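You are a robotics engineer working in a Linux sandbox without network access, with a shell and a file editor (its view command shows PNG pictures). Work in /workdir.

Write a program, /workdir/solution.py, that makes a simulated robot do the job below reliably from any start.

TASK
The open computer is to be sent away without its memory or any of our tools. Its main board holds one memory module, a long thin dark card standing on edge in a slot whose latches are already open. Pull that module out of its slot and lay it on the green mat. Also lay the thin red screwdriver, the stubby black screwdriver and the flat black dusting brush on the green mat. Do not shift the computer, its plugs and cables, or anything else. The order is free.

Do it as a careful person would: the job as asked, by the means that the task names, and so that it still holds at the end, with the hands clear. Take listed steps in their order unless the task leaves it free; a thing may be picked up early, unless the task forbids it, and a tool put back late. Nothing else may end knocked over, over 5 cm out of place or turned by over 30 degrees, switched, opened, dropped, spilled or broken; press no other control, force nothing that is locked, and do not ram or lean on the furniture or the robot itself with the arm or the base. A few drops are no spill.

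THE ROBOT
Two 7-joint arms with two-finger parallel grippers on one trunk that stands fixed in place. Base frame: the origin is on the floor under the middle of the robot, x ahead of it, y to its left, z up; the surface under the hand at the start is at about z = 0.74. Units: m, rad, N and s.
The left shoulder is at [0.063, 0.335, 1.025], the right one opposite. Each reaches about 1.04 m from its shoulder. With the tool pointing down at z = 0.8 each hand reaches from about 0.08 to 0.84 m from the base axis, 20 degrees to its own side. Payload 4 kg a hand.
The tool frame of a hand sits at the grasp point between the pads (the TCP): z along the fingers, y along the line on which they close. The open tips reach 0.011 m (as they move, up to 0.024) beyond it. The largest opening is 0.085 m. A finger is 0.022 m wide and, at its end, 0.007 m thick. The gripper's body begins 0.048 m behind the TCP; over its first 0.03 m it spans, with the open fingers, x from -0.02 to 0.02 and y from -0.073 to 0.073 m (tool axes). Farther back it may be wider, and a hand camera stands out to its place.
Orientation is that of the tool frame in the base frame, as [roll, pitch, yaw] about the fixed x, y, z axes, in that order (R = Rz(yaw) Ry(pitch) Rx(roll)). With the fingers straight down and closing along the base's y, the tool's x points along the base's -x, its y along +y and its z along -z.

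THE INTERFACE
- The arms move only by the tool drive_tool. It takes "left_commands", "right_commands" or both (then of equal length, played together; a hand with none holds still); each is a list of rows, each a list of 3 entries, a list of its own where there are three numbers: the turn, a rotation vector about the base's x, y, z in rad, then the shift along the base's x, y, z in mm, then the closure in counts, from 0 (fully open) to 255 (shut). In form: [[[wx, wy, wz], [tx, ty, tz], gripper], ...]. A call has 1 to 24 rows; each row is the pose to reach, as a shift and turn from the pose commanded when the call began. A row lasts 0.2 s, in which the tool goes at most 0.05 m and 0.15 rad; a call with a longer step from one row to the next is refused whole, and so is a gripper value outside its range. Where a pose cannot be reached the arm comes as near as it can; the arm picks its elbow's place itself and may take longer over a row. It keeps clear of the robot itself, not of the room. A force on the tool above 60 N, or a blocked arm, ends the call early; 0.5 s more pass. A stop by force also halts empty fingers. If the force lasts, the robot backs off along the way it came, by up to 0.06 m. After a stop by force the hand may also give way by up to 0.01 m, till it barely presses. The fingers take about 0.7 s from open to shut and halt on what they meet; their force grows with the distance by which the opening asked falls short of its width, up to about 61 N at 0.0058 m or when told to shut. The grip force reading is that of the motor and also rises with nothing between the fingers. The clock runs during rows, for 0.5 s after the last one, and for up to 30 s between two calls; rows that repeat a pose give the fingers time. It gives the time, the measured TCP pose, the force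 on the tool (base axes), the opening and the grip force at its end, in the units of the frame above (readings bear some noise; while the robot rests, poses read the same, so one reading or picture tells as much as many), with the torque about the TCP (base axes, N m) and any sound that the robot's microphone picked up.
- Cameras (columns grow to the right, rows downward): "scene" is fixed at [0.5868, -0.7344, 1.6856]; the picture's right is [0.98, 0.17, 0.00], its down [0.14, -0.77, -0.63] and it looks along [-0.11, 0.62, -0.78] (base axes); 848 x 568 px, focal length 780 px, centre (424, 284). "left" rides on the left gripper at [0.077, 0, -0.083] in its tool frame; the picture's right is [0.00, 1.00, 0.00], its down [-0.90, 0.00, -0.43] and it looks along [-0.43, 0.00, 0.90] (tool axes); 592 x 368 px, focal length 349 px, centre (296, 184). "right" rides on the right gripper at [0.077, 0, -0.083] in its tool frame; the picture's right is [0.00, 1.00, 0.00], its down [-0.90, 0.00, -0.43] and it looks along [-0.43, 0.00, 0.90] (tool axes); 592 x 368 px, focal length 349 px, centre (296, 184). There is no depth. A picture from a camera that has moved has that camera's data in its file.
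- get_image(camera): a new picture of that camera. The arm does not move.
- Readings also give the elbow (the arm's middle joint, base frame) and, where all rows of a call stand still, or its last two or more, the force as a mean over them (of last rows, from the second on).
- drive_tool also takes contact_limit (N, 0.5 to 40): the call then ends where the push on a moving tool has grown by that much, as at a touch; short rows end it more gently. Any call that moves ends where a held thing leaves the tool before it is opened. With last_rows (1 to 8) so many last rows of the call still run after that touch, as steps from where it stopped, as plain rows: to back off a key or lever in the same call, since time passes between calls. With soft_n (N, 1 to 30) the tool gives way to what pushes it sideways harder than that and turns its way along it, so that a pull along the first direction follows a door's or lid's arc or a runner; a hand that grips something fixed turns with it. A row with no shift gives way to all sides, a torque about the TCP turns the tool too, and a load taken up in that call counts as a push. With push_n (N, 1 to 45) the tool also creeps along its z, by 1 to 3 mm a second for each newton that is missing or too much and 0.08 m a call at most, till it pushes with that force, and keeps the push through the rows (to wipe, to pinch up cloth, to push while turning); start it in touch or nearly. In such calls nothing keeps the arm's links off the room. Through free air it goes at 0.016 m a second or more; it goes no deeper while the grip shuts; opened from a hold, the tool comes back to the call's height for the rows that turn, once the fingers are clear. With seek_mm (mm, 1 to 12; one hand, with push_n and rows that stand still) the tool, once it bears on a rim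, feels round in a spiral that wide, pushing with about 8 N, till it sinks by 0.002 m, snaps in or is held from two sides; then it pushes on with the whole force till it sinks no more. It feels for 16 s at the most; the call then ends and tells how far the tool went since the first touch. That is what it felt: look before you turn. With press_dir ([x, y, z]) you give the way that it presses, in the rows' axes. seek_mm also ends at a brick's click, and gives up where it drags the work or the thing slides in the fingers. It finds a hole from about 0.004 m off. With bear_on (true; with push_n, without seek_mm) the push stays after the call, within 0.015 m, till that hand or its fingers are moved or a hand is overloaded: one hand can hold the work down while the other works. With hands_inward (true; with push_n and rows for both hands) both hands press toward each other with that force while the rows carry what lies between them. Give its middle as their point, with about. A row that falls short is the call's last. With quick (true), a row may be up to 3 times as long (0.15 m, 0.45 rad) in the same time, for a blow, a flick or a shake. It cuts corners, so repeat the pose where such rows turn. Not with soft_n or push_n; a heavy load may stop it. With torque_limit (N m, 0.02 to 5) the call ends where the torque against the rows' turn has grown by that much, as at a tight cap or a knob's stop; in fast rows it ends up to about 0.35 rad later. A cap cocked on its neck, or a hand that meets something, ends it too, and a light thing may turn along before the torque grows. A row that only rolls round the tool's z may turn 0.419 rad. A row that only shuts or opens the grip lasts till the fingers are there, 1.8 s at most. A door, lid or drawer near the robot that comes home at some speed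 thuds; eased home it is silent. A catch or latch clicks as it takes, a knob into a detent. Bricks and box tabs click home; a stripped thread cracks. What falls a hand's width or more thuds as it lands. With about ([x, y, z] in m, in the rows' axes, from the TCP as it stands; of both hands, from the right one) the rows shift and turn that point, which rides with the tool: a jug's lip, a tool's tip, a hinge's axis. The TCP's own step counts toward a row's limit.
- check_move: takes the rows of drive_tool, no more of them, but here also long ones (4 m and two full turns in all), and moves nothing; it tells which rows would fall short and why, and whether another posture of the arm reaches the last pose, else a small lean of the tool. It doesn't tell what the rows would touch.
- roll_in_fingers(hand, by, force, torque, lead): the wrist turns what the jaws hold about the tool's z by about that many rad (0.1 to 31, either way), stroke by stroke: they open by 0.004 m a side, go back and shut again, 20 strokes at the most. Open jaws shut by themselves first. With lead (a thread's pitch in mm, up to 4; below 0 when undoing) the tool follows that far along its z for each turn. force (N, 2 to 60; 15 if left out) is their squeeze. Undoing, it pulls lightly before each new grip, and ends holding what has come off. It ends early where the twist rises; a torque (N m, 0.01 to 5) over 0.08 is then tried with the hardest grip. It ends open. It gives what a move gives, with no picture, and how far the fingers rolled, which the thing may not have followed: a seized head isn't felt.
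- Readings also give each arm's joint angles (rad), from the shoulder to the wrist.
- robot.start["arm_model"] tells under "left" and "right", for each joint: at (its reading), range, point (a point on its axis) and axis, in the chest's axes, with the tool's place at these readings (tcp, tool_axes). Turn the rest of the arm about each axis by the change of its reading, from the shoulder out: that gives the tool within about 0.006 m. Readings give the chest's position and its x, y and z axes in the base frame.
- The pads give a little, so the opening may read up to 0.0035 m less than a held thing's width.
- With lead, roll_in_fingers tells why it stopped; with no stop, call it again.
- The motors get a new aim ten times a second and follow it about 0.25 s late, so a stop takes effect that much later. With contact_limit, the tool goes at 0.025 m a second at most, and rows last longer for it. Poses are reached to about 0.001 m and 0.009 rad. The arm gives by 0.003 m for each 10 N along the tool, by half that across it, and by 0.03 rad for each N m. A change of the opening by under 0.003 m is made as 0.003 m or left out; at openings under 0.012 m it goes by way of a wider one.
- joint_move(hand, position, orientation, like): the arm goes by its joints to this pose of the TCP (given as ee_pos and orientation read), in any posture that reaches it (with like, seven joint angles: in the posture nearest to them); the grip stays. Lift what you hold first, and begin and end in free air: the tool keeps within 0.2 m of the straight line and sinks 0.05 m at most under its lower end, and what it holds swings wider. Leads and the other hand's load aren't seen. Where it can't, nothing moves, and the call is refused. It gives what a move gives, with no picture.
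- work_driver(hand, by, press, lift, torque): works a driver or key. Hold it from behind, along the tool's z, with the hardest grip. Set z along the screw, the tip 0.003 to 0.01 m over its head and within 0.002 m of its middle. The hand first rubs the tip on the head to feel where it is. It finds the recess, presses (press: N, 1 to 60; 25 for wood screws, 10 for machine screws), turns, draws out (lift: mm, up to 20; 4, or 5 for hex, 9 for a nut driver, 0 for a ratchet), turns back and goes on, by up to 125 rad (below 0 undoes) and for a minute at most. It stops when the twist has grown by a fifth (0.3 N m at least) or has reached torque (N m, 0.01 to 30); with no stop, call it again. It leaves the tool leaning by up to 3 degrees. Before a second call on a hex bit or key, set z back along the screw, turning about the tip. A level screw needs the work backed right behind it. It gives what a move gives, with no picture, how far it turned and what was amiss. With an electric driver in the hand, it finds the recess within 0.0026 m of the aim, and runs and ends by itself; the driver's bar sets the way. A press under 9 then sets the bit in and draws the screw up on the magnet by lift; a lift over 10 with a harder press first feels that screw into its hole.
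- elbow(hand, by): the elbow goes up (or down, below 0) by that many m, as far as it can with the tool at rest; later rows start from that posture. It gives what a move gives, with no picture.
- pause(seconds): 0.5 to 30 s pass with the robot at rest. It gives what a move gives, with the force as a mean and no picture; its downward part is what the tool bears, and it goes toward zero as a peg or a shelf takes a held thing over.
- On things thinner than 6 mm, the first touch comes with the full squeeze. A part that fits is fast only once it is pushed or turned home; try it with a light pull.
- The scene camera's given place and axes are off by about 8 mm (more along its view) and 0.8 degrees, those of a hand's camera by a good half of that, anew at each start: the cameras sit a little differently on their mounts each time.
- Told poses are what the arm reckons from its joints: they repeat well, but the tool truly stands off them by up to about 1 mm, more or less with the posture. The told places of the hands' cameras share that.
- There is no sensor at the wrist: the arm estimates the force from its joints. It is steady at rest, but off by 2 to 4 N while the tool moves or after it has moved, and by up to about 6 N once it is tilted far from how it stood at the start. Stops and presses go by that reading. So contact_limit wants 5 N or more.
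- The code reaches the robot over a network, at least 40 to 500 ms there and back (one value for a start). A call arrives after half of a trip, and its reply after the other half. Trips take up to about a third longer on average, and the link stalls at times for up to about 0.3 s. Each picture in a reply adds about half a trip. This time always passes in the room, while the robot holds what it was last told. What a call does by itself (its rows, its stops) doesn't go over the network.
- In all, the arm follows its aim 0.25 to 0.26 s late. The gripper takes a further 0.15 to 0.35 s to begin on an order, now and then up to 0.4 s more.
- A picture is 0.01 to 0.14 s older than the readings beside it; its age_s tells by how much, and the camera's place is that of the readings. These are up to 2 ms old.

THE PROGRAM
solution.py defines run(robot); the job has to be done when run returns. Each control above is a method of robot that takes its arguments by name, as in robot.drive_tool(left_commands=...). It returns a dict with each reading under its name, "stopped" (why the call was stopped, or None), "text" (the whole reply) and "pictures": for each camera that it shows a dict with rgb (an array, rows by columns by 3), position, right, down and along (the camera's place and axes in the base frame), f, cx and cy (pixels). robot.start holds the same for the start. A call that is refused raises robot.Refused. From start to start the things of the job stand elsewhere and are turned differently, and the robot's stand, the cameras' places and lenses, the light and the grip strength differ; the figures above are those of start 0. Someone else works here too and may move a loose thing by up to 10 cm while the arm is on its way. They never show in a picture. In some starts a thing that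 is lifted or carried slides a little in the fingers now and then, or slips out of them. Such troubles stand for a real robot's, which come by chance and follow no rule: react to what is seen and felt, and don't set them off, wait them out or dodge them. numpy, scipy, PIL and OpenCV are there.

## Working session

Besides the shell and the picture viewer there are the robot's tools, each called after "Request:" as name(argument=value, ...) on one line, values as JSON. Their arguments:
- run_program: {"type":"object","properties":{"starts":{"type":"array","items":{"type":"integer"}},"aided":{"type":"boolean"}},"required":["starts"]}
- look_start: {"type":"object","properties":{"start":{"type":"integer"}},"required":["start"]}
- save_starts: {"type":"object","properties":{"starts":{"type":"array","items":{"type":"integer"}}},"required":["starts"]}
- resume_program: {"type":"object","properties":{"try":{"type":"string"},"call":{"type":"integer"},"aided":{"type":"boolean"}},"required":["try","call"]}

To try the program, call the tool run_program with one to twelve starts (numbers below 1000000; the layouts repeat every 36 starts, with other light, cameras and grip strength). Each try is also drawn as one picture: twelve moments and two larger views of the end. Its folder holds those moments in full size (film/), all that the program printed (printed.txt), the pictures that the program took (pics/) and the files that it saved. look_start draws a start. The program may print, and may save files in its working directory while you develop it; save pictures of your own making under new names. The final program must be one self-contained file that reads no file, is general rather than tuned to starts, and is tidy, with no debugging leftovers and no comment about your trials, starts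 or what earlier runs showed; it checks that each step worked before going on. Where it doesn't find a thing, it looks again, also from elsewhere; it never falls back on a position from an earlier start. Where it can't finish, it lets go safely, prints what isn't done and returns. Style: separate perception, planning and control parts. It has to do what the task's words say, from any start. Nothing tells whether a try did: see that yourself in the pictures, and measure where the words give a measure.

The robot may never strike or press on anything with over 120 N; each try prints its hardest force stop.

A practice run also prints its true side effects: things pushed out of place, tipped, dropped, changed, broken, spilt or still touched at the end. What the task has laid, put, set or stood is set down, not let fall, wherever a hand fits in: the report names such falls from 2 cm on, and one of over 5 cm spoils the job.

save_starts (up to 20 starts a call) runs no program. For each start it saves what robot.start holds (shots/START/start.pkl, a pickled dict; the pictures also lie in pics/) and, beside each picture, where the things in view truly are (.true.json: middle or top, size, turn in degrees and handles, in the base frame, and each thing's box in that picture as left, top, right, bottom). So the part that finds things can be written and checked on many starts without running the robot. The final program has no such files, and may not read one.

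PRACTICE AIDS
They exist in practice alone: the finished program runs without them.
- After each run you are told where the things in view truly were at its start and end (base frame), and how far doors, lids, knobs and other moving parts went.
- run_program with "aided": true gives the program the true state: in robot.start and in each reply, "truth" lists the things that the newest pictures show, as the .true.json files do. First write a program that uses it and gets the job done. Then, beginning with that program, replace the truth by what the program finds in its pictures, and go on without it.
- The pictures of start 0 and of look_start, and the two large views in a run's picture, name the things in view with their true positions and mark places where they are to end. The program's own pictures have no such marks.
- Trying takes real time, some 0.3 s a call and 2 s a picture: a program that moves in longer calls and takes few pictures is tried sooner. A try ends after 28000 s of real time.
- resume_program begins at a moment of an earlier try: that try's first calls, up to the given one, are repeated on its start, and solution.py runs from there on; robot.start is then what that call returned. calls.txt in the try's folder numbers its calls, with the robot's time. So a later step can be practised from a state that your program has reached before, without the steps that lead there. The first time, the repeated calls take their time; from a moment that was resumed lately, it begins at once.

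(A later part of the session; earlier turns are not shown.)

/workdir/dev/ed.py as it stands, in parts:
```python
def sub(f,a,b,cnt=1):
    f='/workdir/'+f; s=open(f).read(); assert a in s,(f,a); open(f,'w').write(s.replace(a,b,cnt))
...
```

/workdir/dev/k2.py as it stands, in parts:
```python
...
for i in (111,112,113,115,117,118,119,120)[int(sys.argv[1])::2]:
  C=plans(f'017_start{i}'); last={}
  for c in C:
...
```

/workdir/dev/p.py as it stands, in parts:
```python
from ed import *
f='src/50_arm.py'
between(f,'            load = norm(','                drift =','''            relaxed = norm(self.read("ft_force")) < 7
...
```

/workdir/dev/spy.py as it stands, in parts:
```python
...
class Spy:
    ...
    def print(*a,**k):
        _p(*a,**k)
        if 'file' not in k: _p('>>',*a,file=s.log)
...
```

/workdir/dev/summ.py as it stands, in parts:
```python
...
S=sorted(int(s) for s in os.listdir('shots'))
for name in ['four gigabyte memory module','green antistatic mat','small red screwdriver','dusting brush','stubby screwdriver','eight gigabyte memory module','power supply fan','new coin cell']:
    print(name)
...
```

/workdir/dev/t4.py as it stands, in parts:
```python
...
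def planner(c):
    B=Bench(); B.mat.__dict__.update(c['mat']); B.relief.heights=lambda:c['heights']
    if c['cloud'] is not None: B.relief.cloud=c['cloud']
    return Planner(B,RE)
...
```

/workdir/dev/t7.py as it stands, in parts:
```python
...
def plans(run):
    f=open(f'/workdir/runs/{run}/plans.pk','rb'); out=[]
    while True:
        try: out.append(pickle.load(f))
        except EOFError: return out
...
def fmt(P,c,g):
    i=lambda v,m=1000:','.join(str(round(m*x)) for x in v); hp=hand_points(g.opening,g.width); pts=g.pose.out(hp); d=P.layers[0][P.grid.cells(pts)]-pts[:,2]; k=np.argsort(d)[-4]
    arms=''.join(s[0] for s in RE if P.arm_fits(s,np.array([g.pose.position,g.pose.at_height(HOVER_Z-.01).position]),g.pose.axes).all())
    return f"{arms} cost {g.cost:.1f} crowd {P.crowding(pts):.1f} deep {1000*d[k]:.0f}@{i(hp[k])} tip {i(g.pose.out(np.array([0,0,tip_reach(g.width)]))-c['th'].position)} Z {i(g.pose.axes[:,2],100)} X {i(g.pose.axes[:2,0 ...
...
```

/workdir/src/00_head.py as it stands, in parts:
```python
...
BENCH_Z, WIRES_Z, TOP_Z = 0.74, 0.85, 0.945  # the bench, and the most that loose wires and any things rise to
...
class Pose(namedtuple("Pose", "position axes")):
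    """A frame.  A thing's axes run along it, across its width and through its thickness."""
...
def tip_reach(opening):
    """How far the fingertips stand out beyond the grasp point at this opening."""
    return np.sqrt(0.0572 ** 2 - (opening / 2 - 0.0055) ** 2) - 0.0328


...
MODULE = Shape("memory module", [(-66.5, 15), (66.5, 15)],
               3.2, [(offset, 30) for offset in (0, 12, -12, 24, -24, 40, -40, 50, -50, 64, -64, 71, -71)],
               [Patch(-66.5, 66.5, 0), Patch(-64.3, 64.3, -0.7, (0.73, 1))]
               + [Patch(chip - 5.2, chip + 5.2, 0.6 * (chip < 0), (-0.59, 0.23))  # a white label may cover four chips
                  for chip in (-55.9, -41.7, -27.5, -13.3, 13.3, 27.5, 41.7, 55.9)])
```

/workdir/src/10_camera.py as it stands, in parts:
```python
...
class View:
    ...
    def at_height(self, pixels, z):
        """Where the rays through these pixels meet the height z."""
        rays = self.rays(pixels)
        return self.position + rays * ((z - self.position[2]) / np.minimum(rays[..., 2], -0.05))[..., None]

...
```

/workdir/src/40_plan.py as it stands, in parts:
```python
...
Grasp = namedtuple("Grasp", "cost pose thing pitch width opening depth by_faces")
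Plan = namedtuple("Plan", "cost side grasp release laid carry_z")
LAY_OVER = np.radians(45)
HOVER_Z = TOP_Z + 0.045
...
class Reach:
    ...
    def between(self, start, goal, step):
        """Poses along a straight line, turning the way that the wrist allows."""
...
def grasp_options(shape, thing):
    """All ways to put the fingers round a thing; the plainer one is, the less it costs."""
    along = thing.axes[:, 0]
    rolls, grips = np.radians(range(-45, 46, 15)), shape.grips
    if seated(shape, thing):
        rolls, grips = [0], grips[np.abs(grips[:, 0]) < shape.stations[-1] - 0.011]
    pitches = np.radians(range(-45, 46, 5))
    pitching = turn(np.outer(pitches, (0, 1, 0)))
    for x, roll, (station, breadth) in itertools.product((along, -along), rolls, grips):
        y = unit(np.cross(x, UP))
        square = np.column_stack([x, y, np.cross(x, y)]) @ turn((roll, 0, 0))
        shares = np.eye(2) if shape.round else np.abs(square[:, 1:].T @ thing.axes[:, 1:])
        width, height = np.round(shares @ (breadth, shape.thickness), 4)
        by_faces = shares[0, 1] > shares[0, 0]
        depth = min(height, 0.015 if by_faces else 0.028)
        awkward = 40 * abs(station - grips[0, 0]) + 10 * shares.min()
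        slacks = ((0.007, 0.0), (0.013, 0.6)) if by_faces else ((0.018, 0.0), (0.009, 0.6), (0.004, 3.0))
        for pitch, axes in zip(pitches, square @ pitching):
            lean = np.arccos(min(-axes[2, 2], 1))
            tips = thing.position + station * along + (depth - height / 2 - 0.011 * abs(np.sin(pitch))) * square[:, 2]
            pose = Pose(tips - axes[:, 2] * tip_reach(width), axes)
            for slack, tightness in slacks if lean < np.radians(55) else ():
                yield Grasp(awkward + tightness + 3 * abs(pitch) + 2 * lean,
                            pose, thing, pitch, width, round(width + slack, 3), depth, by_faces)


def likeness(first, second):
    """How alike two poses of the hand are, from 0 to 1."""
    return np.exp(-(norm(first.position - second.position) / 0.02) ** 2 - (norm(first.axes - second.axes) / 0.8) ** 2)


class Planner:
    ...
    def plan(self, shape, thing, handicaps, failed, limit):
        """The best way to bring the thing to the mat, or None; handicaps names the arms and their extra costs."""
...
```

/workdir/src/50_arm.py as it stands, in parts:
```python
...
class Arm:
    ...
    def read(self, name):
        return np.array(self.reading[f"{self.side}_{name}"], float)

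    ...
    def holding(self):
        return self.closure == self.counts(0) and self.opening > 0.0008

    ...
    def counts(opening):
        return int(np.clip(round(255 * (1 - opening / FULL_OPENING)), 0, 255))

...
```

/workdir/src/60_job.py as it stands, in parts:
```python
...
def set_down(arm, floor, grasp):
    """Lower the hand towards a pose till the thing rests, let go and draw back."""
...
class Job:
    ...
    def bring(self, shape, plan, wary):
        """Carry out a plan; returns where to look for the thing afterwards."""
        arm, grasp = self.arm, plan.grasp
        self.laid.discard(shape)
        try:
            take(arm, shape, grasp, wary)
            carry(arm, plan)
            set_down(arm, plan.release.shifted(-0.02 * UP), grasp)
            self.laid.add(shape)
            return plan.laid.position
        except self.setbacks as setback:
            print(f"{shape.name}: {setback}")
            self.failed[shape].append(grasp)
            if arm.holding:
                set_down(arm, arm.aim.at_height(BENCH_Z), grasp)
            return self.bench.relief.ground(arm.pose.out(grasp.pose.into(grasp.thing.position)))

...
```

```bash
cd /workdir && rm -rf src_v2 && cp -r src src_v2 && cd dev && python - <<'E'
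from ed import *
between('src/40_plan.py','        depth = min(height, 0.015','def likeness','''        awkward = 40 * abs(station - grips[0, 0]) + 10 * shares.min()
        for (pitch, axes), style in itertools.product(zip(pitches, square @ pitching), BY_FACES if by_faces else BY_SIDES):
            lean, depth = np.arccos(min(-axes[2, 2], 1)), min(height, style.depth)
            if lean < np.radians(55):
                sunk = depth - height / 2 - 0.011 * abs(np.sin(pitch))
                pose = Pose(thing.position + station * along + sunk * square[:, 2] - tip_reach(width) * axes[:, 2], axes)
                yield Grasp(awkward + style.cost + 3 * abs(pitch) + 2 * lean,
                            pose, thing, pitch, width, round(width + style.slack, 3), depth, by_faces)


''')
sub('src/40_plan.py','LAY_OVER = np','''Style = namedtuple("Style", "slack depth cost")  # how much wider the fingers open, and how far they go over the thing
BY_FACES = (Style(0.007, 0.019, 0.0), Style(0.013, 0.019, 0.6), Style(0.007, 0.014, 2.0))
BY_SIDES = (Style(0.018, 0.028, 0.0), Style(0.009, 0.028, 0.6), Style(0.004, 0.028, 3.0))
LAY_OVER = np''')
sub('src/50_arm.py','return self.closure == self.counts(0) and self.opening > 0.0008','return self.closure == self.counts(0) and self.opening > 0.0008 and self.read("gripper_force") > 15')
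sub('src/60_job.py','''                set_down(arm, arm.aim.at_height(BENCH_Z), grasp)
''','''                with suppress(Setback):
                    set_down(arm, arm.aim.at_height(BENCH_Z), grasp)
''')
E
cd /workdir && grep -h "op 0.00[1-9]\|op 0.0[1-3]" runs/01[79]_*/log.txt | awk '{for(i=1;i<=NF;i++) if($i=="op") print int($(i+2)/5)*5}' | sort -n | uniq -c; dev/mk spy; cat > dev/t9.py <<'E'
from t7 import *
import time
for run in [f'017_start{i}' for i in range(111,121)][int(sys.argv[1])::2]:
    c=[c for c in plans(run) if c['shape']=='memory module'][0]; c['th']=Pose(*c['thing']); c['s']=MODULE
    try: P=planner(c)
    except Exception as e: print(run,repr(e)); continue
    t=time.time(); p=P.plan(MODULE,c['th'],{'left':0,'right':0},[],17); print(run,c['line'][:40],'\n   ',p.side,round(p.cost,1),fmt(P,c,p.grasp),p.grasp.depth,round(time.time()-t,1))
E
cat dev/t5.py dev/par
```

```text
    386 0
     10 35
     57 40
    144 45
    159 50
     32 55
from t4 import *
def desc(P,c,g):
    pts=g.pose.out(hand_points(g.opening,g.width)); d=P.layers[0][P.grid.cells(pts)]-pts[:,2]; k=np.argsort(d)[-4]
    return f"cost {g.cost:.1f} crowd {P.crowding(pts):.1f} deep {1000*d[k]:.0f}@{(1000*hand_points(g.opening,g.width)[k]).round()} at {(1000*c['th'].into(g.pose.position)).round()} z {g.pose.axes[:,2].round(2)} y {g.pose.axes[:,1].round(2)} op {g.opening} w {g.width:.3f} {'F' if g.by_faces else ''}"
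def draw(c,g):
    im,h=show(c); th=c['th']; pts=g.pose.out(hand_points(g.opening,g.width)); d=c['heights'][Relief.GRID.cells(pts)]-pts[:,2]
    for p,q,dd in zip(pts,hand_points(g.opening,g.width),d):
        if q[2]>0.015 or dd>0.003: cv2.circle(h,(int(184+(p[0]-th.position[0])*1840),int(184-(p[1]-th.position[1])*1840)),2,(255,0,255) if dd>0.003 else (0,0,0),-1)
    return [im,h]
if __name__=='__main__':
  ims=[]
  for c in cases():
    P=planner(c); t=time.time(); p=P.plan(c['s'],c['th'],{'left':0,'right':0},[],80)
    print(c['run'][9:],c['shape'][:6],round(time.time()-t),p and p.side+' '+desc(P,c,p.grasp),flush=True)
    if p: ims+=draw(c,p.grasp)[1:]
  tile(ims,4,'a.png')
#!/bin/bash
export OMP_NUM_THREADS=1 OPENBLAS_NUM_THREADS=1
s=$1; shift
python $s 0 "$@" > o0 2>&1 & python $s 1 "$@" > o1 2>&1; wait; cat o0 o1
```

```bash
cd /workdir/dev && cat t4.py | head -20; ./par t9.py
```

```text
from rp import *
st=pickle.load(open(glob.glob('/workdir/shots/*/start.pkl')[0],'rb')); RE={s:Reach(np.array(st['arm_model'][s]['point'][1])+st['chest position']) for s in ('left','right')}
def cases(pat='010_*',only='None'):
    from v9 import plans
    for f in sorted(glob.glob(f'/workdir/runs/{pat}/plans.pk*')):
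        for c in pickle.load(open(f,'rb')) if f[-1]=='l' else plans(f.split('/')[3])[-1:]:
            if only in c['line']: c['run']=f.split('/')[3]; c['s']=shape_of(c['shape']); c['th']=Pose(*c['thing']); yield c
def planner(c):
    B=Bench(); B.mat.__dict__.update(c['mat']); B.relief.heights=lambda:c['heights']
    if c['cloud'] is not None: B.relief.cloud=c['cloud']
    return Planner(B,RE)
def him(H,c,h=0.1):
    (r0,r1),(c0,c1)=Relief.GRID.cells(np.array([c-h,c+h])); im=cv2.applyColorMap(np.clip((H[r0:r1,c0:c1]-0.73)/0.21*255,0,255).astype(np.uint8),cv2.COLORMAP_TURBO)
    return cv2.resize(im[::-1],(368,368),interpolation=0)
def show(c,g=None):
    r=Run(c['run']); v=r.view(c['pic']); s,th=c['s'],c['th']
    im=cv2.resize(cv2.getRectSubPix(bgr(v),(300,300),tuple(map(float,v.project(th.position)))),(368,368),interpolation=cv2.INTER_CUBIC); cv2.putText(im,c['run'][9:],(5,20),0,0.6,(0,255,255),2)
    h=him(c['heights'],th.position)
    for p in th.out(s.body(0.01)): cv2.circle(h,(int(184+(p[0]-th.position[0])*1840),int(184-(p[1]-th.position[1])*1840)),1,(255,255,255))
    return [im,h]
017_start111 plan l 5.5 cost 4.6 crowd 2.6 deep -11@- 
    left 8.2 lr cost 6.0 crowd 4.0 deep -7@-6,-12,24 tip 0,50,-4 Z 0,0,-100 X 0,-100 op 10,3 F 0.019 4.4
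017_start113 plan l 4.7 cost 4.6 crowd 2.6 deep -10@1 
    left 7.2 lr cost 6.0 crowd 3.5 deep -9@-11,12,24 tip 0,50,-3 Z 0,-9,-100 X 0,-100 op 10,3 F 0.019 3.2
017_start115 plan l 3.6 cost 3.6 crowd 1.1 deep -13@8 
    left 5.5 lr cost 4.6 crowd 2.6 deep -9@-11,10,24 tip 0,50,-4 Z 0,0,-100 X 0,-100 op 10,3 F 0.019 2.8
017_start117 plan r 3.9 cost 3.5 crowd 1.5 deep -9@3, 
    left 5.8 lr cost 5.1 crowd 2.6 deep -12@11,7,24 tip 0,50,-3 Z 0,9,-100 X 0,-100 op 10,3 F 0.019 5.0
017_start119 plan l 5.4 cost 4.1 crowd 1.6 deep -13@0 
    left 7.9 lr cost 5.1 crowd 3.1 deep -8@-11,-10,24 tip 0,50,-4 Z 0,0,-100 X 0,-100 op 10,3 F 0.019 3.8
017_start112 plan l 7.2 cost 5.3 crowd 4.4 deep 0@9,1 
    right 10.9 r cost 6.5 crowd 4.5 deep -4@-11,12,24 tip 0,-50,-4 Z 0,0,-100 X 0,-100 op 10,3 F 0.019 2.1
017_start114 plan l 5.2 cost 4.4 crowd 2.4 deep -12@1 
    left 7.0 lr cost 5.4 crowd 3.4 deep -8@11,10,24 tip 0,40,-3 Z 0,-9,-100 X 0,-100 op 10,3 F 0.019 2.9
017_start116 plan l 5.9 cost 5.4 crowd 3.0 deep -13@- 
    left 6.7 lr cost 5.8 crowd 3.4 deep -9@-11,12,24 tip 0,50,-3 Z 0,-9,-100 X 0,-100 op 10,3 F 0.019 2.8
017_start118 plan l 7.0 cost 6.2 crowd 3.7 deep -7@-1 
    right 10.5 r cost 7.2 crowd 5.2 deep -3@8,-12,24 tip 0,-50,-4 Z 0,0,-100 X 0,100 op 10,3 F 0.019 3.6
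017_start120 plan l 6.7 cost 5.7 crowd 3.7 deep -13@- 
    left 9.5 lr cost 7.3 crowd 5.3 deep -9@-8,12,24 tip 0,50,-4 Z 0,0,-100 X 0,-100 op 10,3 F 0.019 4.0
```

Request:
run_program(starts=[147,148,149,150,151,152,153,154,155,156], aided=true)

```text
start 147: the program ran to its end; ended at 643 s after 271 calls; force stops 0; side effects: stubby screwdriver doesn't lie flat; picture: runs/020_start147/film.png
truly, at the start (base frame, m): four gigabyte memory module middle [0.411, -0.214, 0.773], turned 0.0 degrees; green antistatic mat top [0.61, 0.22, 0.742], turned 0.0 degrees; small red screwdriver middle [0.345, -0.208, 0.807], turned 0.0 degrees; dusting brush middle [0.598, -0.319, 0.907], turned 105.0 degrees; stubby screwdriver middle [0.33, -0.07, 0.911], turned 0.0 degrees; wrist strap clip middle [0.232, -0.335, 0.86], turned -180.0 degrees; power supply fan middle [0.325, -0.102, 0.822], turned to 0.0 degrees (shut 0.0, open 360.0); yellow disk power wires middle [0.457, -0.308, 0.821]; data plug at the disk middle [0.471, -0.359, 0.826], turned -176.0 degrees; wrapped sata cable middle [0.454, -0.324, 0.816]; red disk power wires middle [0.46, -0.308, 0.816]; processor power lead middle [0.356, -0.137, 0.784]; cooler fan middle [0.345, -0.225, 0.794], turned to -0.0 degrees (shut 0.0, open 360.0); red and black power wires middle [0.445, -0.22, 0.804]; red power wires middle [0.444, -0.213, 0.806]; red and black power wires middle [0.445, -0.226, 0.803]
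truly, at the end (base frame, m): four gigabyte memory module middle [0.664, 0.267, 0.744], turned 70.0 degrees; green antistatic mat top [0.61, 0.22, 0.742], turned 0.0 degrees; small red screwdriver middle [0.633, 0.313, 0.747], turned 75.0 degrees; dusting brush middle [0.615, 0.147, 0.746], turned 180.0 degrees; stubby screwdriver middle [0.546, 0.274, 0.756], turned -99.0 degrees; wrist strap clip middle [0.232, -0.335, 0.86], turned -179.0 degrees; data plug at the disk middle [0.471, -0.359, 0.826], turned -176.0 degrees; coiled wrist strap cord middle [0.284, -0.431, 0.756]; buckle and stud of the wrist strap middle [0.378, -0.446, 0.751], turned 0.0 degrees; antistatic wrist band middle [0.415, -0.446, 0.751], its own corners [[0.385, -0.449, 0.741], [0.385, -0.443, 0.741], [0.385, -0.443, 0.761], [0.385, -0.449, 0.761]], 20% lying open; wrapped sata cable middle [0.454, -0.324, 0.816]; yellow disk power wires middle [0.457, -0.308, 0.821]; red disk power wires middle [0.46, -0.308, 0.816]; old coin cell middle [0.35, -0.336, 0.759], turned 0.0 degrees; fitted hard disk middle [0.55, -0.349, 0.818], turned 179.0 degrees; lower rear twist pin of the cooler middle [0.308, -0.262, 0.785], turned to 0.0 degrees (shut 0.0, open 90.0)
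truly, parts that move: power supply fan turns from 0 (shut) to 360 (open) degrees: 0 at the start, 0 to 0 on the way, -0 at the end; cooler fan turns from 0 (shut) to 360 (open) degrees: -0 at the start, -1.3 to -0 on the way, -1.3 at the end; monitor power button slides from 0 (shut) to 2 (open) mm: -0 at the start, -0 to -0 on the way, -0 at the end; lower front twist pin of the cooler turns from 0 (shut) to 90 (open) degrees: 0 at the start, 0 to 0 on the way, 0 at the end; lower rear twist pin of the cooler turns from 0 (shut) to 90 (open) degrees: 0 at the start, 0 to 0 on the way, 0 at the end; upper front twist pin of the cooler turns from 0 (shut) to 90 (open) degrees: -0 at the start, -0 to -0 on the way, -0 at the end; upper rear twist pin of the cooler turns from 0 (shut) to 90 (open) degrees: 0 at the start, 0 to 0 on the way, 0 at the end; upper latch of the inner memory slot turns from 0 (shut) to 28 (open) degrees: 28 at the start, 28 to 28 on the way, 28 at the end
dusting brush: it is no longer seen where it was
stubby black screwdriver: stopped in row 4 (left hand): the held thing left the tool; the commanded pose is now the measured one
memory module: stopped in row 11 (left hand): the held thing left the tool; the commanded pose is now the measured one
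The dusting brush lies on the mat.
The stubby black screwdriver lies on the mat.
The thin red screwdriver lies on the mat.
The memory module lies on the mat.

start 148: the program ran to its end; ended at 489 s after 217 calls; force stops 0; side effects: none; picture: runs/020_start148/film.png
truly, at the start (base frame, m): four gigabyte memory module middle [0.461, -0.214, 0.773], turned 0.0 degrees; green antistatic mat top [0.66, 0.22, 0.742], turned 0.0 degrees; small red screwdriver middle [0.395, -0.208, 0.807], turned 0.0 degrees; dusting brush middle [0.624, -0.219, 0.907], turned -65.0 degrees; stubby screwdriver middle [0.391, -0.058, 0.911], turned 171.0 degrees; wrist strap clip middle [0.282, -0.335, 0.86], turned -180.0 degrees; power supply fan middle [0.375, -0.102, 0.822], turned to -0.0 degrees (shut 0.0, open 360.0); yellow disk power wires middle [0.507, -0.308, 0.821]; cooler fan middle [0.395, -0.225, 0.794], turned to -0.0 degrees (shut 0.0, open 360.0); red disk power wires middle [0.51, -0.308, 0.816]; wrapped sata cable middle [0.504, -0.324, 0.816]; yellow and orange power wires middle [0.495, -0.192, 0.81]; yellow and red power wires middle [0.494, -0.199, 0.808]; grey and black power wires middle [0.494, -0.206, 0.807]; red power wires middle [0.494, -0.213, 0.806]; yellow and black power wires middle [0.495, -0.195, 0.808]
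truly, at the end (base frame, m): four gigabyte memory module middle [0.668, 0.205, 0.744], turned 76.0 degrees; green antistatic mat top [0.66, 0.22, 0.742], turned 0.0 degrees; small red screwdriver middle [0.684, 0.317, 0.747], turned 75.0 degrees; dusting brush middle [0.679, 0.157, 0.746], turned 180.0 degrees; stubby screwdriver middle [0.547, 0.233, 0.758], turned -109.0 degrees; wrist strap clip middle [0.282, -0.335, 0.86], turned -179.0 degrees; coiled wrist strap cord middle [0.334, -0.431, 0.756]; buckle and stud of the wrist strap middle [0.428, -0.446, 0.751], turned 0.0 degrees; antistatic wrist band middle [0.465, -0.446, 0.751], its own corners [[0.435, -0.449, 0.741], [0.435, -0.443, 0.741], [0.435, -0.443, 0.761], [0.435, -0.449, 0.761]], 20% lying open; wrapped sata cable middle [0.504, -0.324, 0.816]; yellow disk power wires middle [0.507, -0.308, 0.821]; red disk power wires middle [0.51, -0.308, 0.816]; lower rear twist pin of the cooler middle [0.358, -0.262, 0.785], turned to 0.0 degrees (shut 0.0, open 90.0)
truly, parts that move: power supply fan turns from 0 (shut) to 360 (open) degrees: -0 at the start, -0 to -0 on the way, 0 at the end; cooler fan turns from 0 (shut) to 360 (open) degrees: -0 at the start, -0.3 to -0 on the way, -0.3 at the end; lower rear twist pin of the cooler turns from 0 (shut) to 90 (open) degrees: 0 at the start, 0 to 0 on the way, 0 at the end; monitor power button slides from 0 (shut) to 2 (open) mm: -0 at the start, -0 to -0 on the way, -0 at the end; power supply rocker switch turns from -11 (shut) to 11 (open) degrees: -11 at the start, -11 to -11 on the way, -11 at the end; lower front twist pin of the cooler turns from 0 (shut) to 90 (open) degrees: 0 at the start, 0 to 0 on the way, 0 at the end; catch of the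 main power plug turns from 0 (shut) to 16 (open) degrees: -0 at the start, -0 to -0 on the way, -0 at the end; upper rear twist pin of the cooler turns from 0 (shut) to 90 (open) degrees: 0 at the start, 0 to 0 on the way, 0 at the end
The dusting brush lies on the mat.
The stubby black screwdriver lies on the mat.
The thin red screwdriver lies on the mat.
The memory module lies on the mat.

start 149: the program ran to its end; ended at 523 s after 191 calls; force stops 0; side effects: none; picture: runs/020_start149/film.png
truly, at the start (base frame, m): four gigabyte memory module middle [0.511, -0.213, 0.773], turned 0.0 degrees; green antistatic mat top [0.71, 0.22, 0.742], turned 0.0 degrees; small red screwdriver middle [0.445, -0.208, 0.807], turned 0.0 degrees; dusting brush middle [0.668, -0.307, 0.907], turned 76.0 degrees; stubby screwdriver middle [0.413, -0.07, 0.912], turned -39.0 degrees; wrist strap clip middle [0.332, -0.335, 0.86], turned -180.0 degrees; power supply fan middle [0.425, -0.102, 0.822], turned to -0.0 degrees (shut 0.0, open 360.0); cooler fan middle [0.445, -0.225, 0.794], turned to -0.0 degrees (shut 0.0, open 360.0); lower rear twist pin of the cooler middle [0.408, -0.262, 0.785], turned to 0.0 degrees (shut 0.0, open 90.0); upper rear twist pin of the cooler middle [0.408, -0.188, 0.785], turned to 0.0 degrees (shut 0.0, open 90.0); fan lead middle [0.486, -0.208, 0.793]; yellow disk power wires middle [0.557, -0.308, 0.821]; lower front twist pin of the cooler middle [0.482, -0.262, 0.785], turned to 0.0 degrees (shut 0.0, open 90.0); yellow and orange power wires middle [0.545, -0.192, 0.81]; yellow and red power wires middle [0.544, -0.199, 0.808]; grey and black power wires middle [0.544, -0.206, 0.807]
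truly, at the end (base frame, m): four gigabyte memory module middle [0.73, 0.207, 0.744], turned -174.0 degrees; green antistatic mat top [0.71, 0.22, 0.742], turned 0.0 degrees; small red screwdriver middle [0.73, 0.279, 0.747], turned 105.0 degrees; dusting brush middle [0.705, 0.131, 0.746], turned -180.0 degrees; stubby screwdriver middle [0.68, 0.31, 0.758], turned 14.0 degrees; wrist strap clip middle [0.332, -0.335, 0.86], turned -179.0 degrees; coiled wrist strap cord middle [0.384, -0.431, 0.756]; buckle and stud of the wrist strap middle [0.478, -0.446, 0.751], turned 0.0 degrees; antistatic wrist band middle [0.515, -0.446, 0.751], its own corners [[0.485, -0.449, 0.741], [0.485, -0.443, 0.741], [0.485, -0.443, 0.761], [0.485, -0.449, 0.761]], 20% lying open; old coin cell middle [0.45, -0.336, 0.759], turned 0.0 degrees; wrapped sata cable middle [0.554, -0.324, 0.816]; disk power plug middle [0.57, -0.358, 0.803], turned 179.0 degrees; yellow disk power wires middle [0.557, -0.308, 0.821]; lower rear twist pin of the cooler middle [0.408, -0.262, 0.785], turned to 0.0 degrees (shut 0.0, open 90.0)
truly, parts that move: power supply fan turns from 0 (shut) to 360 (open) degrees: -0 at the start, -0 to -0 on the way, -0 at the end; cooler fan turns from 0 (shut) to 360 (open) degrees: -0 at the start, -0 to 0.2 on the way, 0.2 at the end; lower rear twist pin of the cooler turns from 0 (shut) to 90 (open) degrees: 0 at the start, 0 to 0 on the way, 0 at the end; upper rear twist pin of the cooler turns from 0 (shut) to 90 (open) degrees: 0 at the start, 0 to 0 on the way, 0 at the end; lower front twist pin of the cooler turns from 0 (shut) to 90 (open) degrees: 0 at the start, 0 to 0 on the way, 0 at the end; monitor power button slides from 0 (shut) to 2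 (open) mm: -0 at the start, -0 to -0 on the way, -0 at the end; power supply rocker switch turns from -11 (shut) to 11 (open) degrees: -11 at the start, -11 to -11 on the way, -11 at the end; upper latch of the inner memory slot turns from 0 (shut) to 28 (open) degrees: 28 at the start, 28 to 28 on the way, 28 at the end
The dusting brush lies on the mat.
The stubby black screwdriver lies on the mat.
The thin red screwdriver lies on the mat.
The memory module lies on the mat.

start 150: the program ran to its end; ended at 571 s after 214 calls; force stops 0; side effects: none; picture: runs/020_start150/film.png
truly, at the start (base frame, m): four gigabyte memory module middle [0.511, -0.214, 0.773], turned 0.0 degrees; green antistatic mat top [0.71, 0.22, 0.742], turned 0.0 degrees; small red screwdriver middle [0.445, -0.208, 0.807], turned 0.0 degrees; dusting brush middle [0.678, -0.336, 0.907], turned -113.0 degrees; stubby screwdriver middle [0.43, -0.07, 0.911], turned 0.0 degrees; wrist strap clip middle [0.332, -0.335, 0.86], turned -180.0 degrees; power supply fan middle [0.425, -0.102, 0.822], turned to -0.0 degrees (shut 0.0, open 360.0); power supply rocker switch middle [0.347, -0.074, 0.806], turned to -11.0 degrees (shut -11.0, open 11.0); lower rear twist pin of the cooler middle [0.408, -0.262, 0.785], turned to 0.0 degrees (shut 0.0, open 90.0); cooler fan middle [0.445, -0.225, 0.794], turned to -0.0 degrees (shut 0.0, open 360.0); upper rear twist pin of the cooler middle [0.408, -0.188, 0.785], turned to 0.0 degrees (shut 0.0, open 90.0); yellow disk power wires middle [0.557, -0.308, 0.821]; fan lead middle [0.486, -0.208, 0.793]; lower front twist pin of the cooler middle [0.482, -0.262, 0.785], turned to 0.0 degrees (shut 0.0, open 90.0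); processor cooler middle [0.445, -0.225, 0.78], turned 0.0 degrees; eight gigabyte memory module middle [0.6, 0.1, 0.744], turned 2.0 degrees
truly, at the end (base frame, m): four gigabyte memory module middle [0.803, 0.244, 0.744], turned 21.0 degrees; green antistatic mat top [0.71, 0.22, 0.742], turned 0.0 degrees; small red screwdriver middle [0.668, 0.22, 0.747], turned 60.0 degrees; dusting brush middle [0.704, 0.149, 0.746], turned 180.0 degrees; stubby screwdriver middle [0.674, 0.302, 0.758], turned 31.0 degrees; wrist strap clip middle [0.332, -0.335, 0.86], turned -179.0 degrees; coiled wrist strap cord middle [0.384, -0.431, 0.756]; buckle and stud of the wrist strap middle [0.478, -0.446, 0.751], turned 0.0 degrees; antistatic wrist band middle [0.515, -0.446, 0.751], its own corners [[0.485, -0.449, 0.741], [0.485, -0.443, 0.741], [0.485, -0.443, 0.761], [0.485, -0.449, 0.761]], 20% lying open; old coin cell middle [0.45, -0.336, 0.759], turned 0.0 degrees; wrapped sata cable middle [0.554, -0.324, 0.816]; yellow disk power wires middle [0.557, -0.308, 0.821]; lower rear twist pin of the cooler middle [0.408, -0.262, 0.785], turned to 0.0 degrees (shut 0.0, open 90.0); red disk power wires middle [0.56, -0.308, 0.816]
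truly, parts that move: power supply fan turns from 0 (shut) to 360 (open) degrees: -0 at the start, -0 to -0 on the way, 0 at the end; power supply rocker switch turns from -11 (shut) to 11 (open) degrees: -11 at the start, -11 to -11 on the way, -11 at the end; lower rear twist pin of the cooler turns from 0 (shut) to 90 (open) degrees: 0 at the start, 0 to 0 on the way, 0 at the end; cooler fan turns from 0 (shut) to 360 (open) degrees: -0 at the start, -0.7 to -0 on the way, -0.7 at the end; upper rear twist pin of the cooler turns from 0 (shut) to 90 (open) degrees: 0 at the start, 0 to 0 on the way, 0 at the end; lower front twist pin of the cooler turns from 0 (shut) to 90 (open) degrees: 0 at the start, 0 to 0 on the way, 0 at the end; monitor power button slides from 0 (shut) to 2 (open) mm: -0 at the start, -0 to -0 on the way, -0 at the end; upper latch of the inner memory slot turns from 0 (shut) to 28 (open) degrees: 28 at the start, 28 to 28 on the way, 28 at the end
stubby black screwdriver: it is no longer seen where it was
The dusting brush lies on the mat.
The stubby black screwdriver lies on the mat.
The thin red screwdriver lies on the mat.
The memory module lies on the mat.

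start 151: the program ran to its end; ended at 699 s after 336 calls; force stops 0; side effects: none; picture: runs/020_start151/film.png
truly, at the start (base frame, m): four gigabyte memory module middle [0.461, -0.214, 0.773], turned 0.0 degrees; green antistatic mat top [0.66, 0.22, 0.742], turned 0.0 degrees; small red screwdriver middle [0.395, -0.208, 0.807], turned 0.0 degrees; dusting brush middle [0.637, -0.153, 0.907], turned -116.0 degrees; stubby screwdriver middle [0.382, -0.086, 0.911], turned 39.0 degrees; yellow disk power wires middle [0.507, -0.308, 0.821]; data plug at the disk middle [0.521, -0.359, 0.826], turned -176.0 degrees; wrapped sata cable middle [0.504, -0.324, 0.816]; red disk power wires middle [0.51, -0.308, 0.816]; disk power plug middle [0.52, -0.358, 0.803], turned 179.0 degrees; red and black power wires middle [0.495, -0.226, 0.803]; red and black power wires middle [0.495, -0.22, 0.804]; orange power wires middle [0.495, -0.229, 0.801]; red power wires middle [0.494, -0.213, 0.806]; orange and blue power wires middle [0.495, -0.222, 0.802]; grey and black power wires middle [0.494, -0.206, 0.807]
truly, at the end (base frame, m): four gigabyte memory module middle [0.762, 0.228, 0.744], turned 173.0 degrees; green antistatic mat top [0.66, 0.22, 0.742], turned 0.0 degrees; small red screwdriver middle [0.627, 0.3, 0.747], turned 105.0 degrees; dusting brush middle [0.746, 0.268, 0.749], turned 180.0 degrees; stubby screwdriver middle [0.575, 0.5, 0.773], turned 83.0 degrees; wrist strap clip middle [0.282, -0.335, 0.86], turned -179.0 degrees; coiled wrist strap cord middle [0.334, -0.431, 0.756]; buckle and stud of the wrist strap middle [0.428, -0.446, 0.751], turned 0.0 degrees; antistatic wrist band middle [0.465, -0.446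, 0.751], its own corners [[0.435, -0.449, 0.741], [0.435, -0.443, 0.741], [0.435, -0.443, 0.761], [0.435, -0.449, 0.761]], 20% lying open; wrapped sata cable middle [0.504, -0.324, 0.816]; yellow disk power wires middle [0.507, -0.308, 0.821]; red disk power wires middle [0.51, -0.308, 0.816]; lower rear twist pin of the cooler middle [0.358, -0.262, 0.785], turned to 0.0 degrees (shut 0.0, open 90.0)
truly, parts that move: lower rear twist pin of the cooler turns from 0 (shut) to 90 (open) degrees: 0 at the start, 0 to 0 on the way, 0 at the end; monitor power button slides from 0 (shut) to 2 (open) mm: -0 at the start, -0 to -0 on the way, -0 at the end; computer power button slides from 0 (shut) to 2 (open) mm: -0 at the start, -0 to -0 on the way, -0 at the end; power supply fan turns from 0 (shut) to 360 (open) degrees: -0 at the start, -0 to -0 on the way, -0 at the end; cooler fan turns from 0 (shut) to 360 (open) degrees: -0 at the start, -0.7 to -0 on the way, -0.7 at the end; lower front twist pin of the cooler turns from 0 (shut) to 90 (open) degrees: 0 at the start, 0 to 0 on the way, 0 at the end; catch of the main power plug turns from 0 (shut) to 16 (open) degrees: -0 at the start, -0 to -0 on the way, -0 at the end; upper rear twist pin of the cooler turns from 0 (shut) to 90 (open) degrees: 0 at the start, 0 to 0 on the way, 0 at the end
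stubby black screwdriver: stopped in row 17 (left hand): the held thing left the tool; the commanded pose is now the measured one
stubby black screwdriver: stopped in row 1 (left hand): the held thing left the tool; the commanded pose is now the measured one
dusting brush: it is nowhere to be seen
NOT DONE: the dusting brush has not been laid on the mat and seen there.
The stubby black screwdriver lies on the mat.
The thin red screwdriver lies on the mat.
The memory module lies on the mat.

start 152: the program ran to its end; ended at 489 s after 203 calls; force stops 0; side effects: none; picture: runs/020_start152/film.png
truly, at the start (base frame, m): four gigabyte memory module middle [0.511, -0.214, 0.773], turned 0.0 degrees; green antistatic mat top [0.71, 0.22, 0.742], turned 0.0 degrees; small red screwdriver middle [0.445, -0.208, 0.807], turned 0.0 degrees; dusting brush middle [0.674, -0.248, 0.907], turned 83.0 degrees; stubby screwdriver middle [0.43, -0.07, 0.911], turned 0.0 degrees; data plug at the disk middle [0.571, -0.359, 0.826], turned -176.0 degrees; yellow disk power wires middle [0.557, -0.308, 0.821]; wrapped sata cable middle [0.554, -0.324, 0.816]; red disk power wires middle [0.56, -0.308, 0.816]; disk power plug middle [0.57, -0.358, 0.803], turned 179.0 degrees; power supply fan middle [0.425, -0.102, 0.822], turned to -0.0 degrees (shut 0.0, open 360.0); lower front twist pin of the cooler middle [0.482, -0.262, 0.785], turned to 0.0 degrees (shut 0.0, open 90.0); fitted hard disk middle [0.65, -0.349, 0.818], turned 179.0 degrees; lower rear twist pin of the cooler middle [0.408, -0.262, 0.785], turned to 0.0 degrees (shut 0.0, open 90.0); red and black power wires middle [0.545, -0.226, 0.803]; cooler fan middle [0.445, -0.225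, 0.794], turned to -0.0 degrees (shut 0.0, open 360.0)
truly, at the end (base frame, m): four gigabyte memory module middle [0.783, 0.2, 0.744], turned 29.0 degrees; green antistatic mat top [0.71, 0.22, 0.742], turned 0.0 degrees; small red screwdriver middle [0.724, 0.283, 0.747], turned 119.0 degrees; dusting brush middle [0.705, 0.14, 0.746], turned 180.0 degrees; stubby screwdriver middle [0.673, 0.301, 0.758], turned 30.0 degrees; wrist strap clip middle [0.332, -0.335, 0.86], turned -179.0 degrees; coiled wrist strap cord middle [0.384, -0.431, 0.756]; buckle and stud of the wrist strap middle [0.478, -0.446, 0.751], turned 0.0 degrees; data plug at the disk middle [0.571, -0.359, 0.826], turned -176.0 degrees; antistatic wrist band middle [0.515, -0.446, 0.751], its own corners [[0.485, -0.449, 0.741], [0.485, -0.443, 0.741], [0.485, -0.443, 0.761], [0.485, -0.449, 0.761]], 20% lying open; old coin cell middle [0.45, -0.336, 0.759], turned 0.0 degrees; wrapped sata cable middle [0.554, -0.324, 0.816]; disk power plug middle [0.57, -0.358, 0.803], turned 179.0 degrees; yellow disk power wires middle [0.557, -0.308, 0.821]; lower rear twist pin of the cooler middle [0.408, -0.262, 0.785], turned to 0.0 degrees (shut 0.0, open 90.0); red disk power wires middle [0.56, -0.308, 0.816]
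truly, parts that move: power supply fan turns from 0 (shut) to 360 (open) degrees: -0 at the start, -0 to -0 on the way, -0 at the end; lower front twist pin of the cooler turns from 0 (shut) to 90 (open) degrees: 0 at the start, 0 to 0 on the way, 0 at the end; lower rear twist pin of the cooler turns from 0 (shut) to 90 (open) degrees: 0 at the start, 0 to 0 on the way, 0 at the end; cooler fan turns from 0 (shut) to 360 (open) degrees: -0 at the start, -1.5 to -0 on the way, -1.5 at the end; monitor power button slides from 0 (shut) to 2 (open) mm: -0 at the start, -0 to -0 on the way, -0 at the end; power supply rocker switch turns from -11 (shut) to 11 (open) degrees: -11 at the start, -11 to -11 on the way, -11 at the end; upper latch of the inner memory slot turns from 0 (shut) to 28 (open) degrees: 28 at the start, 28 to 28 on the way, 28 at the end; upper latch of the outer memory slot turns from 0 (shut) to 28 (open) degrees: 28 at the start, 28 to 28 on the way, 28 at the end
The dusting brush lies on the mat.
The stubby black screwdriver lies on the mat.
The thin red screwdriver lies on the mat.
The memory module lies on the mat.

start 153: the program ran to its end; ended at 548 s after 200 calls; force stops 0; side effects: none; picture: runs/020_start153/film.png
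truly, at the start (base frame, m): four gigabyte memory module middle [0.411, -0.214, 0.773], turned 0.0 degrees; green antistatic mat top [0.61, 0.22, 0.742], turned 0.0 degrees; small red screwdriver middle [0.345, -0.208, 0.807], turned 0.0 degrees; dusting brush middle [0.571, -0.238, 0.907], turned -92.0 degrees; stubby screwdriver middle [0.33, -0.07, 0.911], turned 0.0 degrees; wrist strap clip middle [0.232, -0.335, 0.86], turned -180.0 degrees; yellow disk power wires middle [0.457, -0.308, 0.821]; red disk power wires middle [0.46, -0.308, 0.816]; wrapped sata cable middle [0.454, -0.324, 0.816]; power supply fan middle [0.325, -0.102, 0.822], turned to -0.0 degrees (shut 0.0, open 360.0); yellow and orange power wires middle [0.445, -0.192, 0.81]; yellow and red power wires middle [0.444, -0.199, 0.808]; grey and black power wires middle [0.444, -0.206, 0.807]; red power wires middle [0.444, -0.213, 0.806]; red and black power wires middle [0.445, -0.22, 0.804]; yellow and black power wires middle [0.445, -0.195, 0.808]
truly, at the end (base frame, m): four gigabyte memory module middle [0.681, 0.259, 0.744], turned -151.0 degrees; green antistatic mat top [0.61, 0.22, 0.742], turned 0.0 degrees; small red screwdriver middle [0.719, 0.244, 0.747], turned 0.0 degrees; stubby screwdriver middle [0.576, 0.311, 0.758], turned 16.0 degrees; wrist strap clip middle [0.232, -0.335, 0.86], turned -179.0 degrees; coiled wrist strap cord middle [0.284, -0.431, 0.756]; buckle and stud of the wrist strap middle [0.378, -0.446, 0.751], turned 0.0 degrees; antistatic wrist band middle [0.415, -0.446, 0.751], its own corners [[0.385, -0.449, 0.741], [0.385, -0.443, 0.741], [0.385, -0.443, 0.761], [0.385, -0.449, 0.761]], 20% lying open; wrapped sata cable middle [0.454,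 -0.324, 0.816]; yellow disk power wires middle [0.457, -0.308, 0.821]; red disk power wires middle [0.46, -0.308, 0.816]; old coin cell middle [0.35, -0.336, 0.759], turned 0.0 degrees; fitted hard disk middle [0.55, -0.349, 0.818], turned 179.0 degrees; lower rear twist pin of the cooler middle [0.308, -0.262, 0.785], turned to 0.0 degrees (shut 0.0, open 90.0); lower latch of the inner memory slot middle [0.401, -0.291, 0.768], turned to 28.0 degrees (shut 0.0, open 28.0); lower front twist pin of the cooler middle [0.382, -0.262, 0.785], turned to 0.0 degrees (shut 0.0, open 90.0)
truly, parts that move: power supply fan turns from 0 (shut) to 360 (open) degrees: -0 at the start, -0 to -0 on the way, -0 at the end; lower rear twist pin of the cooler turns from 0 (shut) to 90 (open) degrees: 0 at the start, 0 to 0 on the way, 0 at the end; lower latch of the inner memory slot turns from 0 (shut) to 28 (open) degrees: 28 at the start, 28 to 28 on the way, 28 at the end; monitor power button slides from 0 (shut) to 2 (open) mm: -0 at the start, -0 to -0 on the way, -0 at the end; lower front twist pin of the cooler turns from 0 (shut) to 90 (open) degrees: 0 at the start, 0 to 0 on the way, 0 at the end; cooler fan turns from 0 (shut) to 360 (open) degrees: -0 at the start, -0.1 to -0 on the way, -0.1 at the end; upper front twist pin of the cooler turns from 0 (shut) to 90 (open) degrees: -0 at the start, -0 to -0 on the way, -0 at the end; upper rear twist pin of the cooler turns from 0 (shut) to 90 (open) degrees: 0 at the start, 0 to 0 on the way, 0 at the end
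The dusting brush lies on the mat.
The stubby black screwdriver lies on the mat.
The thin red screwdriver lies on the mat.
The memory module lies on the mat.

start 154: the program ran to its end; ended at 458 s after 192 calls; force stops 0; side effects: none; picture: runs/020_start154/film.png
truly, at the start (base frame, m): four gigabyte memory module middle [0.411, -0.214, 0.773], turned 0.0 degrees; green antistatic mat top [0.61, 0.22, 0.742], turned 0.0 degrees; small red screwdriver middle [0.345, -0.208, 0.807], turned 0.0 degrees; dusting brush middle [0.59, -0.204, 0.907], turned -95.0 degrees; stubby screwdriver middle [0.331, -0.058, 0.911], turned -165.0 degrees; yellow disk power wires middle [0.457, -0.308, 0.821]; wrist strap clip middle [0.232, -0.335, 0.86], turned -180.0 degrees; red disk power wires middle [0.46, -0.308, 0.816]; wrapped sata cable middle [0.454, -0.324, 0.816]; yellow and orange power wires middle [0.445, -0.192, 0.81]; yellow and red power wires middle [0.444, -0.199, 0.808]; grey and black power wires middle [0.444, -0.206, 0.807]; red power wires middle [0.444, -0.213, 0.806]; yellow and black power wires middle [0.445, -0.195, 0.808]; red and black power wires middle [0.445, -0.22, 0.804]; black and brown power wires middle [0.444, -0.202, 0.806]
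truly, at the end (base frame, m): four gigabyte memory module middle [0.656, 0.15, 0.744], turned 171.0 degrees; green antistatic mat top [0.61, 0.22, 0.742], turned 0.0 degrees; small red screwdriver middle [0.632, 0.292, 0.747], turned 45.0 degrees; dusting brush middle [0.552, 0.244, 0.746], turned -90.0 degrees; stubby screwdriver middle [0.71, 0.274, 0.758], turned -75.0 degrees; wrist strap clip middle [0.232, -0.335, 0.86], turned -179.0 degrees; coiled wrist strap cord middle [0.284, -0.431, 0.756]; buckle and stud of the wrist strap middle [0.378, -0.446, 0.751], turned 0.0 degrees; antistatic wrist band middle [0.415, -0.446, 0.751], its own corners [[0.385, -0.449, 0.741], [0.385, -0.443, 0.741], [0.385, -0.443, 0.761], [0.385, -0.449, 0.761]], 20% lying open; wrapped sata cable middle [0.454, -0.324, 0.816]; yellow disk power wires middle [0.457, -0.308, 0.821]; red disk power wires middle [0.46, -0.308, 0.816]; fitted hard disk middle [0.55, -0.349, 0.818], turned 179.0 degrees; lower rear twist pin of the cooler middle [0.308, -0.262, 0.785], turned to 0.0 degrees (shut 0.0, open 90.0); lower latch of the inner memory slot middle [0.401, -0.291, 0.768], turned to 28.0 degrees (shut 0.0, open 28.0); lower front twist pin of the cooler middle [0.382, -0.262, 0.785], turned to 0.0 degrees (shut 0.0, open 90.0)
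truly, parts that move: monitor power button slides from 0 (shut) to 2 (open) mm: -0 at the start, -0 to -0 on the way, -0 at the end; power supply fan turns from 0 (shut) to 360 (open) degrees: -0 at the start, -0 to -0 on the way, 0 at the end; lower front twist pin of the cooler turns from 0 (shut) to 90 (open) degrees: 0 at the start, 0 to 0 on the way, 0 at the end; cooler fan turns from 0 (shut) to 360 (open) degrees: -0 at the start, -0 to 5 on the way, 4.5 at the end; lower rear twist pin of the cooler turns from 0 (shut) to 90 (open) degrees: 0 at the start, 0 to 0 on the way, 0 at the end; upper front twist pin of the cooler turns from 0 (shut) to 90 (open) degrees: -0 at the start, -0 to -0 on the way, -0 at the end; upper rear twist pin of the cooler turns from 0 (shut) to 90 (open) degrees: 0 at the start, 0 to 0 on the way, 0 at the end; upper latch of the inner memory slot turns from 0 (shut) to 28 (open) degrees: 28 at the start, 28 to 28 on the way, 28 at the end
The dusting brush lies on the mat.
The stubby black screwdriver lies on the mat.
The thin red screwdriver lies on the mat.
The memory module lies on the mat.

start 155: the program ran to its end; ended at 552 s after 239 calls; force stops 0; side effects: none; picture: runs/020_start155/film.png
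truly, at the start (base frame, m): four gigabyte memory module middle [0.461, -0.214, 0.773], turned 0.0 degrees; green antistatic mat top [0.66, 0.22, 0.742], turned 0.0 degrees; small red screwdriver middle [0.395, -0.208, 0.807], turned 0.0 degrees; dusting brush middle [0.635, -0.161, 0.907], turned -114.0 degrees; stubby screwdriver middle [0.356, -0.054, 0.911], turned 166.0 degrees; wrist strap clip middle [0.282, -0.335, 0.86], turned -180.0 degrees; power supply fan middle [0.375, -0.102, 0.822], turned to -0.0 degrees (shut 0.0, open 360.0); power supply rocker switch middle [0.297, -0.074, 0.806], turned to -11.0 degrees (shut -11.0, open 11.0); cooler fan middle [0.395, -0.225, 0.794], turned to -0.0 degrees (shut 0.0, open 360.0); upper rear twist pin of the cooler middle [0.358, -0.188, 0.785], turned to 0.0 degrees (shut 0.0, open 90.0); fan lead middle [0.436, -0.208, 0.793]; yellow and orange power wires middle [0.495, -0.192, 0.81]; lower rear twist pin of the cooler middle [0.358, -0.262, 0.785], turned to 0.0 degrees (shut 0.0, open 90.0); yellow and red power wires middle [0.494, -0.199, 0.808]; yellow and black power wires middle [0.495, -0.195, 0.808]; processor power lead middle [0.406, -0.137, 0.784]
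truly, at the end (base frame, m): four gigabyte memory module middle [0.667, 0.196, 0.744], turned 111.0 degrees; green antistatic mat top [0.66, 0.22, 0.742], turned 0.0 degrees; small red screwdriver middle [0.765, 0.275, 0.747], turned 1.0 degrees; dusting brush middle [0.665, 0.149, 0.746], turned -180.0 degrees; stubby screwdriver middle [0.591, 0.276, 0.758], turned -105.0 degrees; wrist strap clip middle [0.282, -0.335, 0.86], turned -179.0 degrees; coiled wrist strap cord middle [0.334, -0.431, 0.756]; buckle and stud of the wrist strap middle [0.428, -0.446, 0.751], turned 0.0 degrees; data plug at the disk middle [0.521, -0.359, 0.826], turned -176.0 degrees; antistatic wrist band middle [0.465, -0.446, 0.751], its own corners [[0.435, -0.449, 0.741], [0.435, -0.443, 0.741], [0.435, -0.443, 0.761], [0.435, -0.449, 0.761]], 20% lying open; wrapped sata cable middle [0.504, -0.324, 0.816]; yellow disk power wires middle [0.507, -0.308, 0.821]; old coin cell middle [0.4, -0.336, 0.759], turned 0.0 degrees; red disk power wires middle [0.51, -0.308, 0.816]; lower rear twist pin of the cooler middle [0.358, -0.262, 0.785], turned to 0.0 degrees (shut 0.0, open 90.0)
truly, parts that move: power supply fan turns from 0 (shut) to 360 (open) degrees: -0 at the start, -0 to -0 on the way, -0 at the end; power supply rocker switch turns from -11 (shut) to 11 (open) degrees: -11 at the start, -11 to -11 on the way, -11 at the end; cooler fan turns from 0 (shut) to 360 (open) degrees: -0 at the start, -0 to 10.7 on the way, 10.7 at the end; upper rear twist pin of the cooler turns from 0 (shut) to 90 (open) degrees: 0 at the start, 0 to 0 on the way, 0 at the end; lower rear twist pin of the cooler turns from 0 (shut) to 90 (open) degrees: 0 at the start, 0 to 0 on the way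, 0 at the end; monitor power button slides from 0 (shut) to 2 (open) mm: -0 at the start, -0 to -0 on the way, -0 at the end; computer power button slides from 0 (shut) to 2 (open) mm: -0 at the start, -0 to -0 on the way, -0 at the end; lower front twist pin of the cooler turns from 0 (shut) to 90 (open) degrees: 0 at the start, 0 to 0 on the way, 0 at the end
stubby black screwdriver: it is no longer seen where it was
stubby black screwdriver: stopped in row 4 (left hand): the held thing left the tool; the commanded pose is now the measured one
The dusting brush lies on the mat.
The stubby black screwdriver lies on the mat.
The thin red screwdriver lies on the mat.
The memory module lies on the mat.

start 156: the program ran to its end; ended at 523 s after 191 calls; force stops 0; side effects: none; picture: runs/020_start156/film.png
truly, at the start (base frame, m): four gigabyte memory module middle [0.461, -0.164, 0.773], turned 0.0 degrees; green antistatic mat top [0.66, 0.27, 0.742], turned 0.0 degrees; small red screwdriver middle [0.395, -0.158, 0.807], turned 0.0 degrees; dusting brush middle [0.616, -0.056, 0.907], turned 95.0 degrees; stubby screwdriver middle [0.407, -0.017, 0.911], turned 5.0 degrees; yellow disk power wires middle [0.507, -0.258, 0.821]; yellow and orange power wires middle [0.495, -0.142, 0.81]; yellow and red power wires middle [0.494, -0.149, 0.808]; grey and black power wires middle [0.494, -0.156, 0.807]; yellow and black power wires middle [0.495, -0.145, 0.808]; red power wires middle [0.494, -0.163, 0.806]; black and brown power wires middle [0.494, -0.152, 0.806]; red and black power wires middle [0.495, -0.17, 0.804]; purple and black power wires middle [0.494, -0.159, 0.805]; red and black power wires middle [0.495, -0.176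, 0.803]; black and green power wires middle [0.495, -0.165, 0.803]
truly, at the end (base frame, m): four gigabyte memory module middle [0.727, 0.257, 0.744], turned 31.0 degrees; green antistatic mat top [0.66, 0.27, 0.742], turned 0.0 degrees; small red screwdriver middle [0.634, 0.188, 0.747], turned 90.0 degrees; dusting brush middle [0.592, 0.292, 0.746], turned 90.0 degrees; stubby screwdriver middle [0.673, 0.35, 0.758], turned 31.0 degrees; wrist strap clip middle [0.282, -0.285, 0.86], turned -179.0 degrees; coiled wrist strap cord middle [0.334, -0.381, 0.756]; buckle and stud of the wrist strap middle [0.428, -0.396, 0.751], turned 0.0 degrees; antistatic wrist band middle [0.465, -0.396, 0.751], its own corners [[0.435, -0.399, 0.741], [0.435, -0.393, 0.741], [0.435, -0.393, 0.761], [0.435, -0.399, 0.761]], 20% lying open; disk power plug middle [0.52, -0.308, 0.803], turned 179.0 degrees; wrapped sata cable middle [0.504, -0.274, 0.816]
truly, parts that move: monitor power button slides from 0 (shut) to 2 (open) mm: -0 at the start, -0 to -0 on the way, -0 at the end; power supply fan turns from 0 (shut) to 360 (open) degrees: -0 at the start, -0 to -0 on the way, -0 at the end; upper latch of the outer memory slot turns from 0 (shut) to 28 (open) degrees: 28 at the start, 28 to 28 on the way, 28 at the end; upper rear twist pin of the cooler turns from 0 (shut) to 90 (open) degrees: 0 at the start, 0 to 0 on the way, 0 at the end; upper front twist pin of the cooler turns from 0 (shut) to 90 (open) degrees: -0 at the start, -0 to -0 on the way, -0 at the end; upper latch of the inner memory slot turns from 0 (shut) to 28 (open) degrees: 28 at the start, 28 to 28 on the way, 28 at the end; lower rear twist pin of the cooler turns from 0 (shut) to 90 (open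) degrees: 0 at the start, 0 to 0 on the way, 0 at the end; lower front twist pin of the cooler turns from 0 (shut) to 90 (open) degrees: 0 at the start, 0 to 0 on the way, 0 at the end
The dusting brush lies on the mat.
The stubby black screwdriver lies on the mat.
The thin red screwdriver lies on the mat.
The memory module lies on the mat.
```

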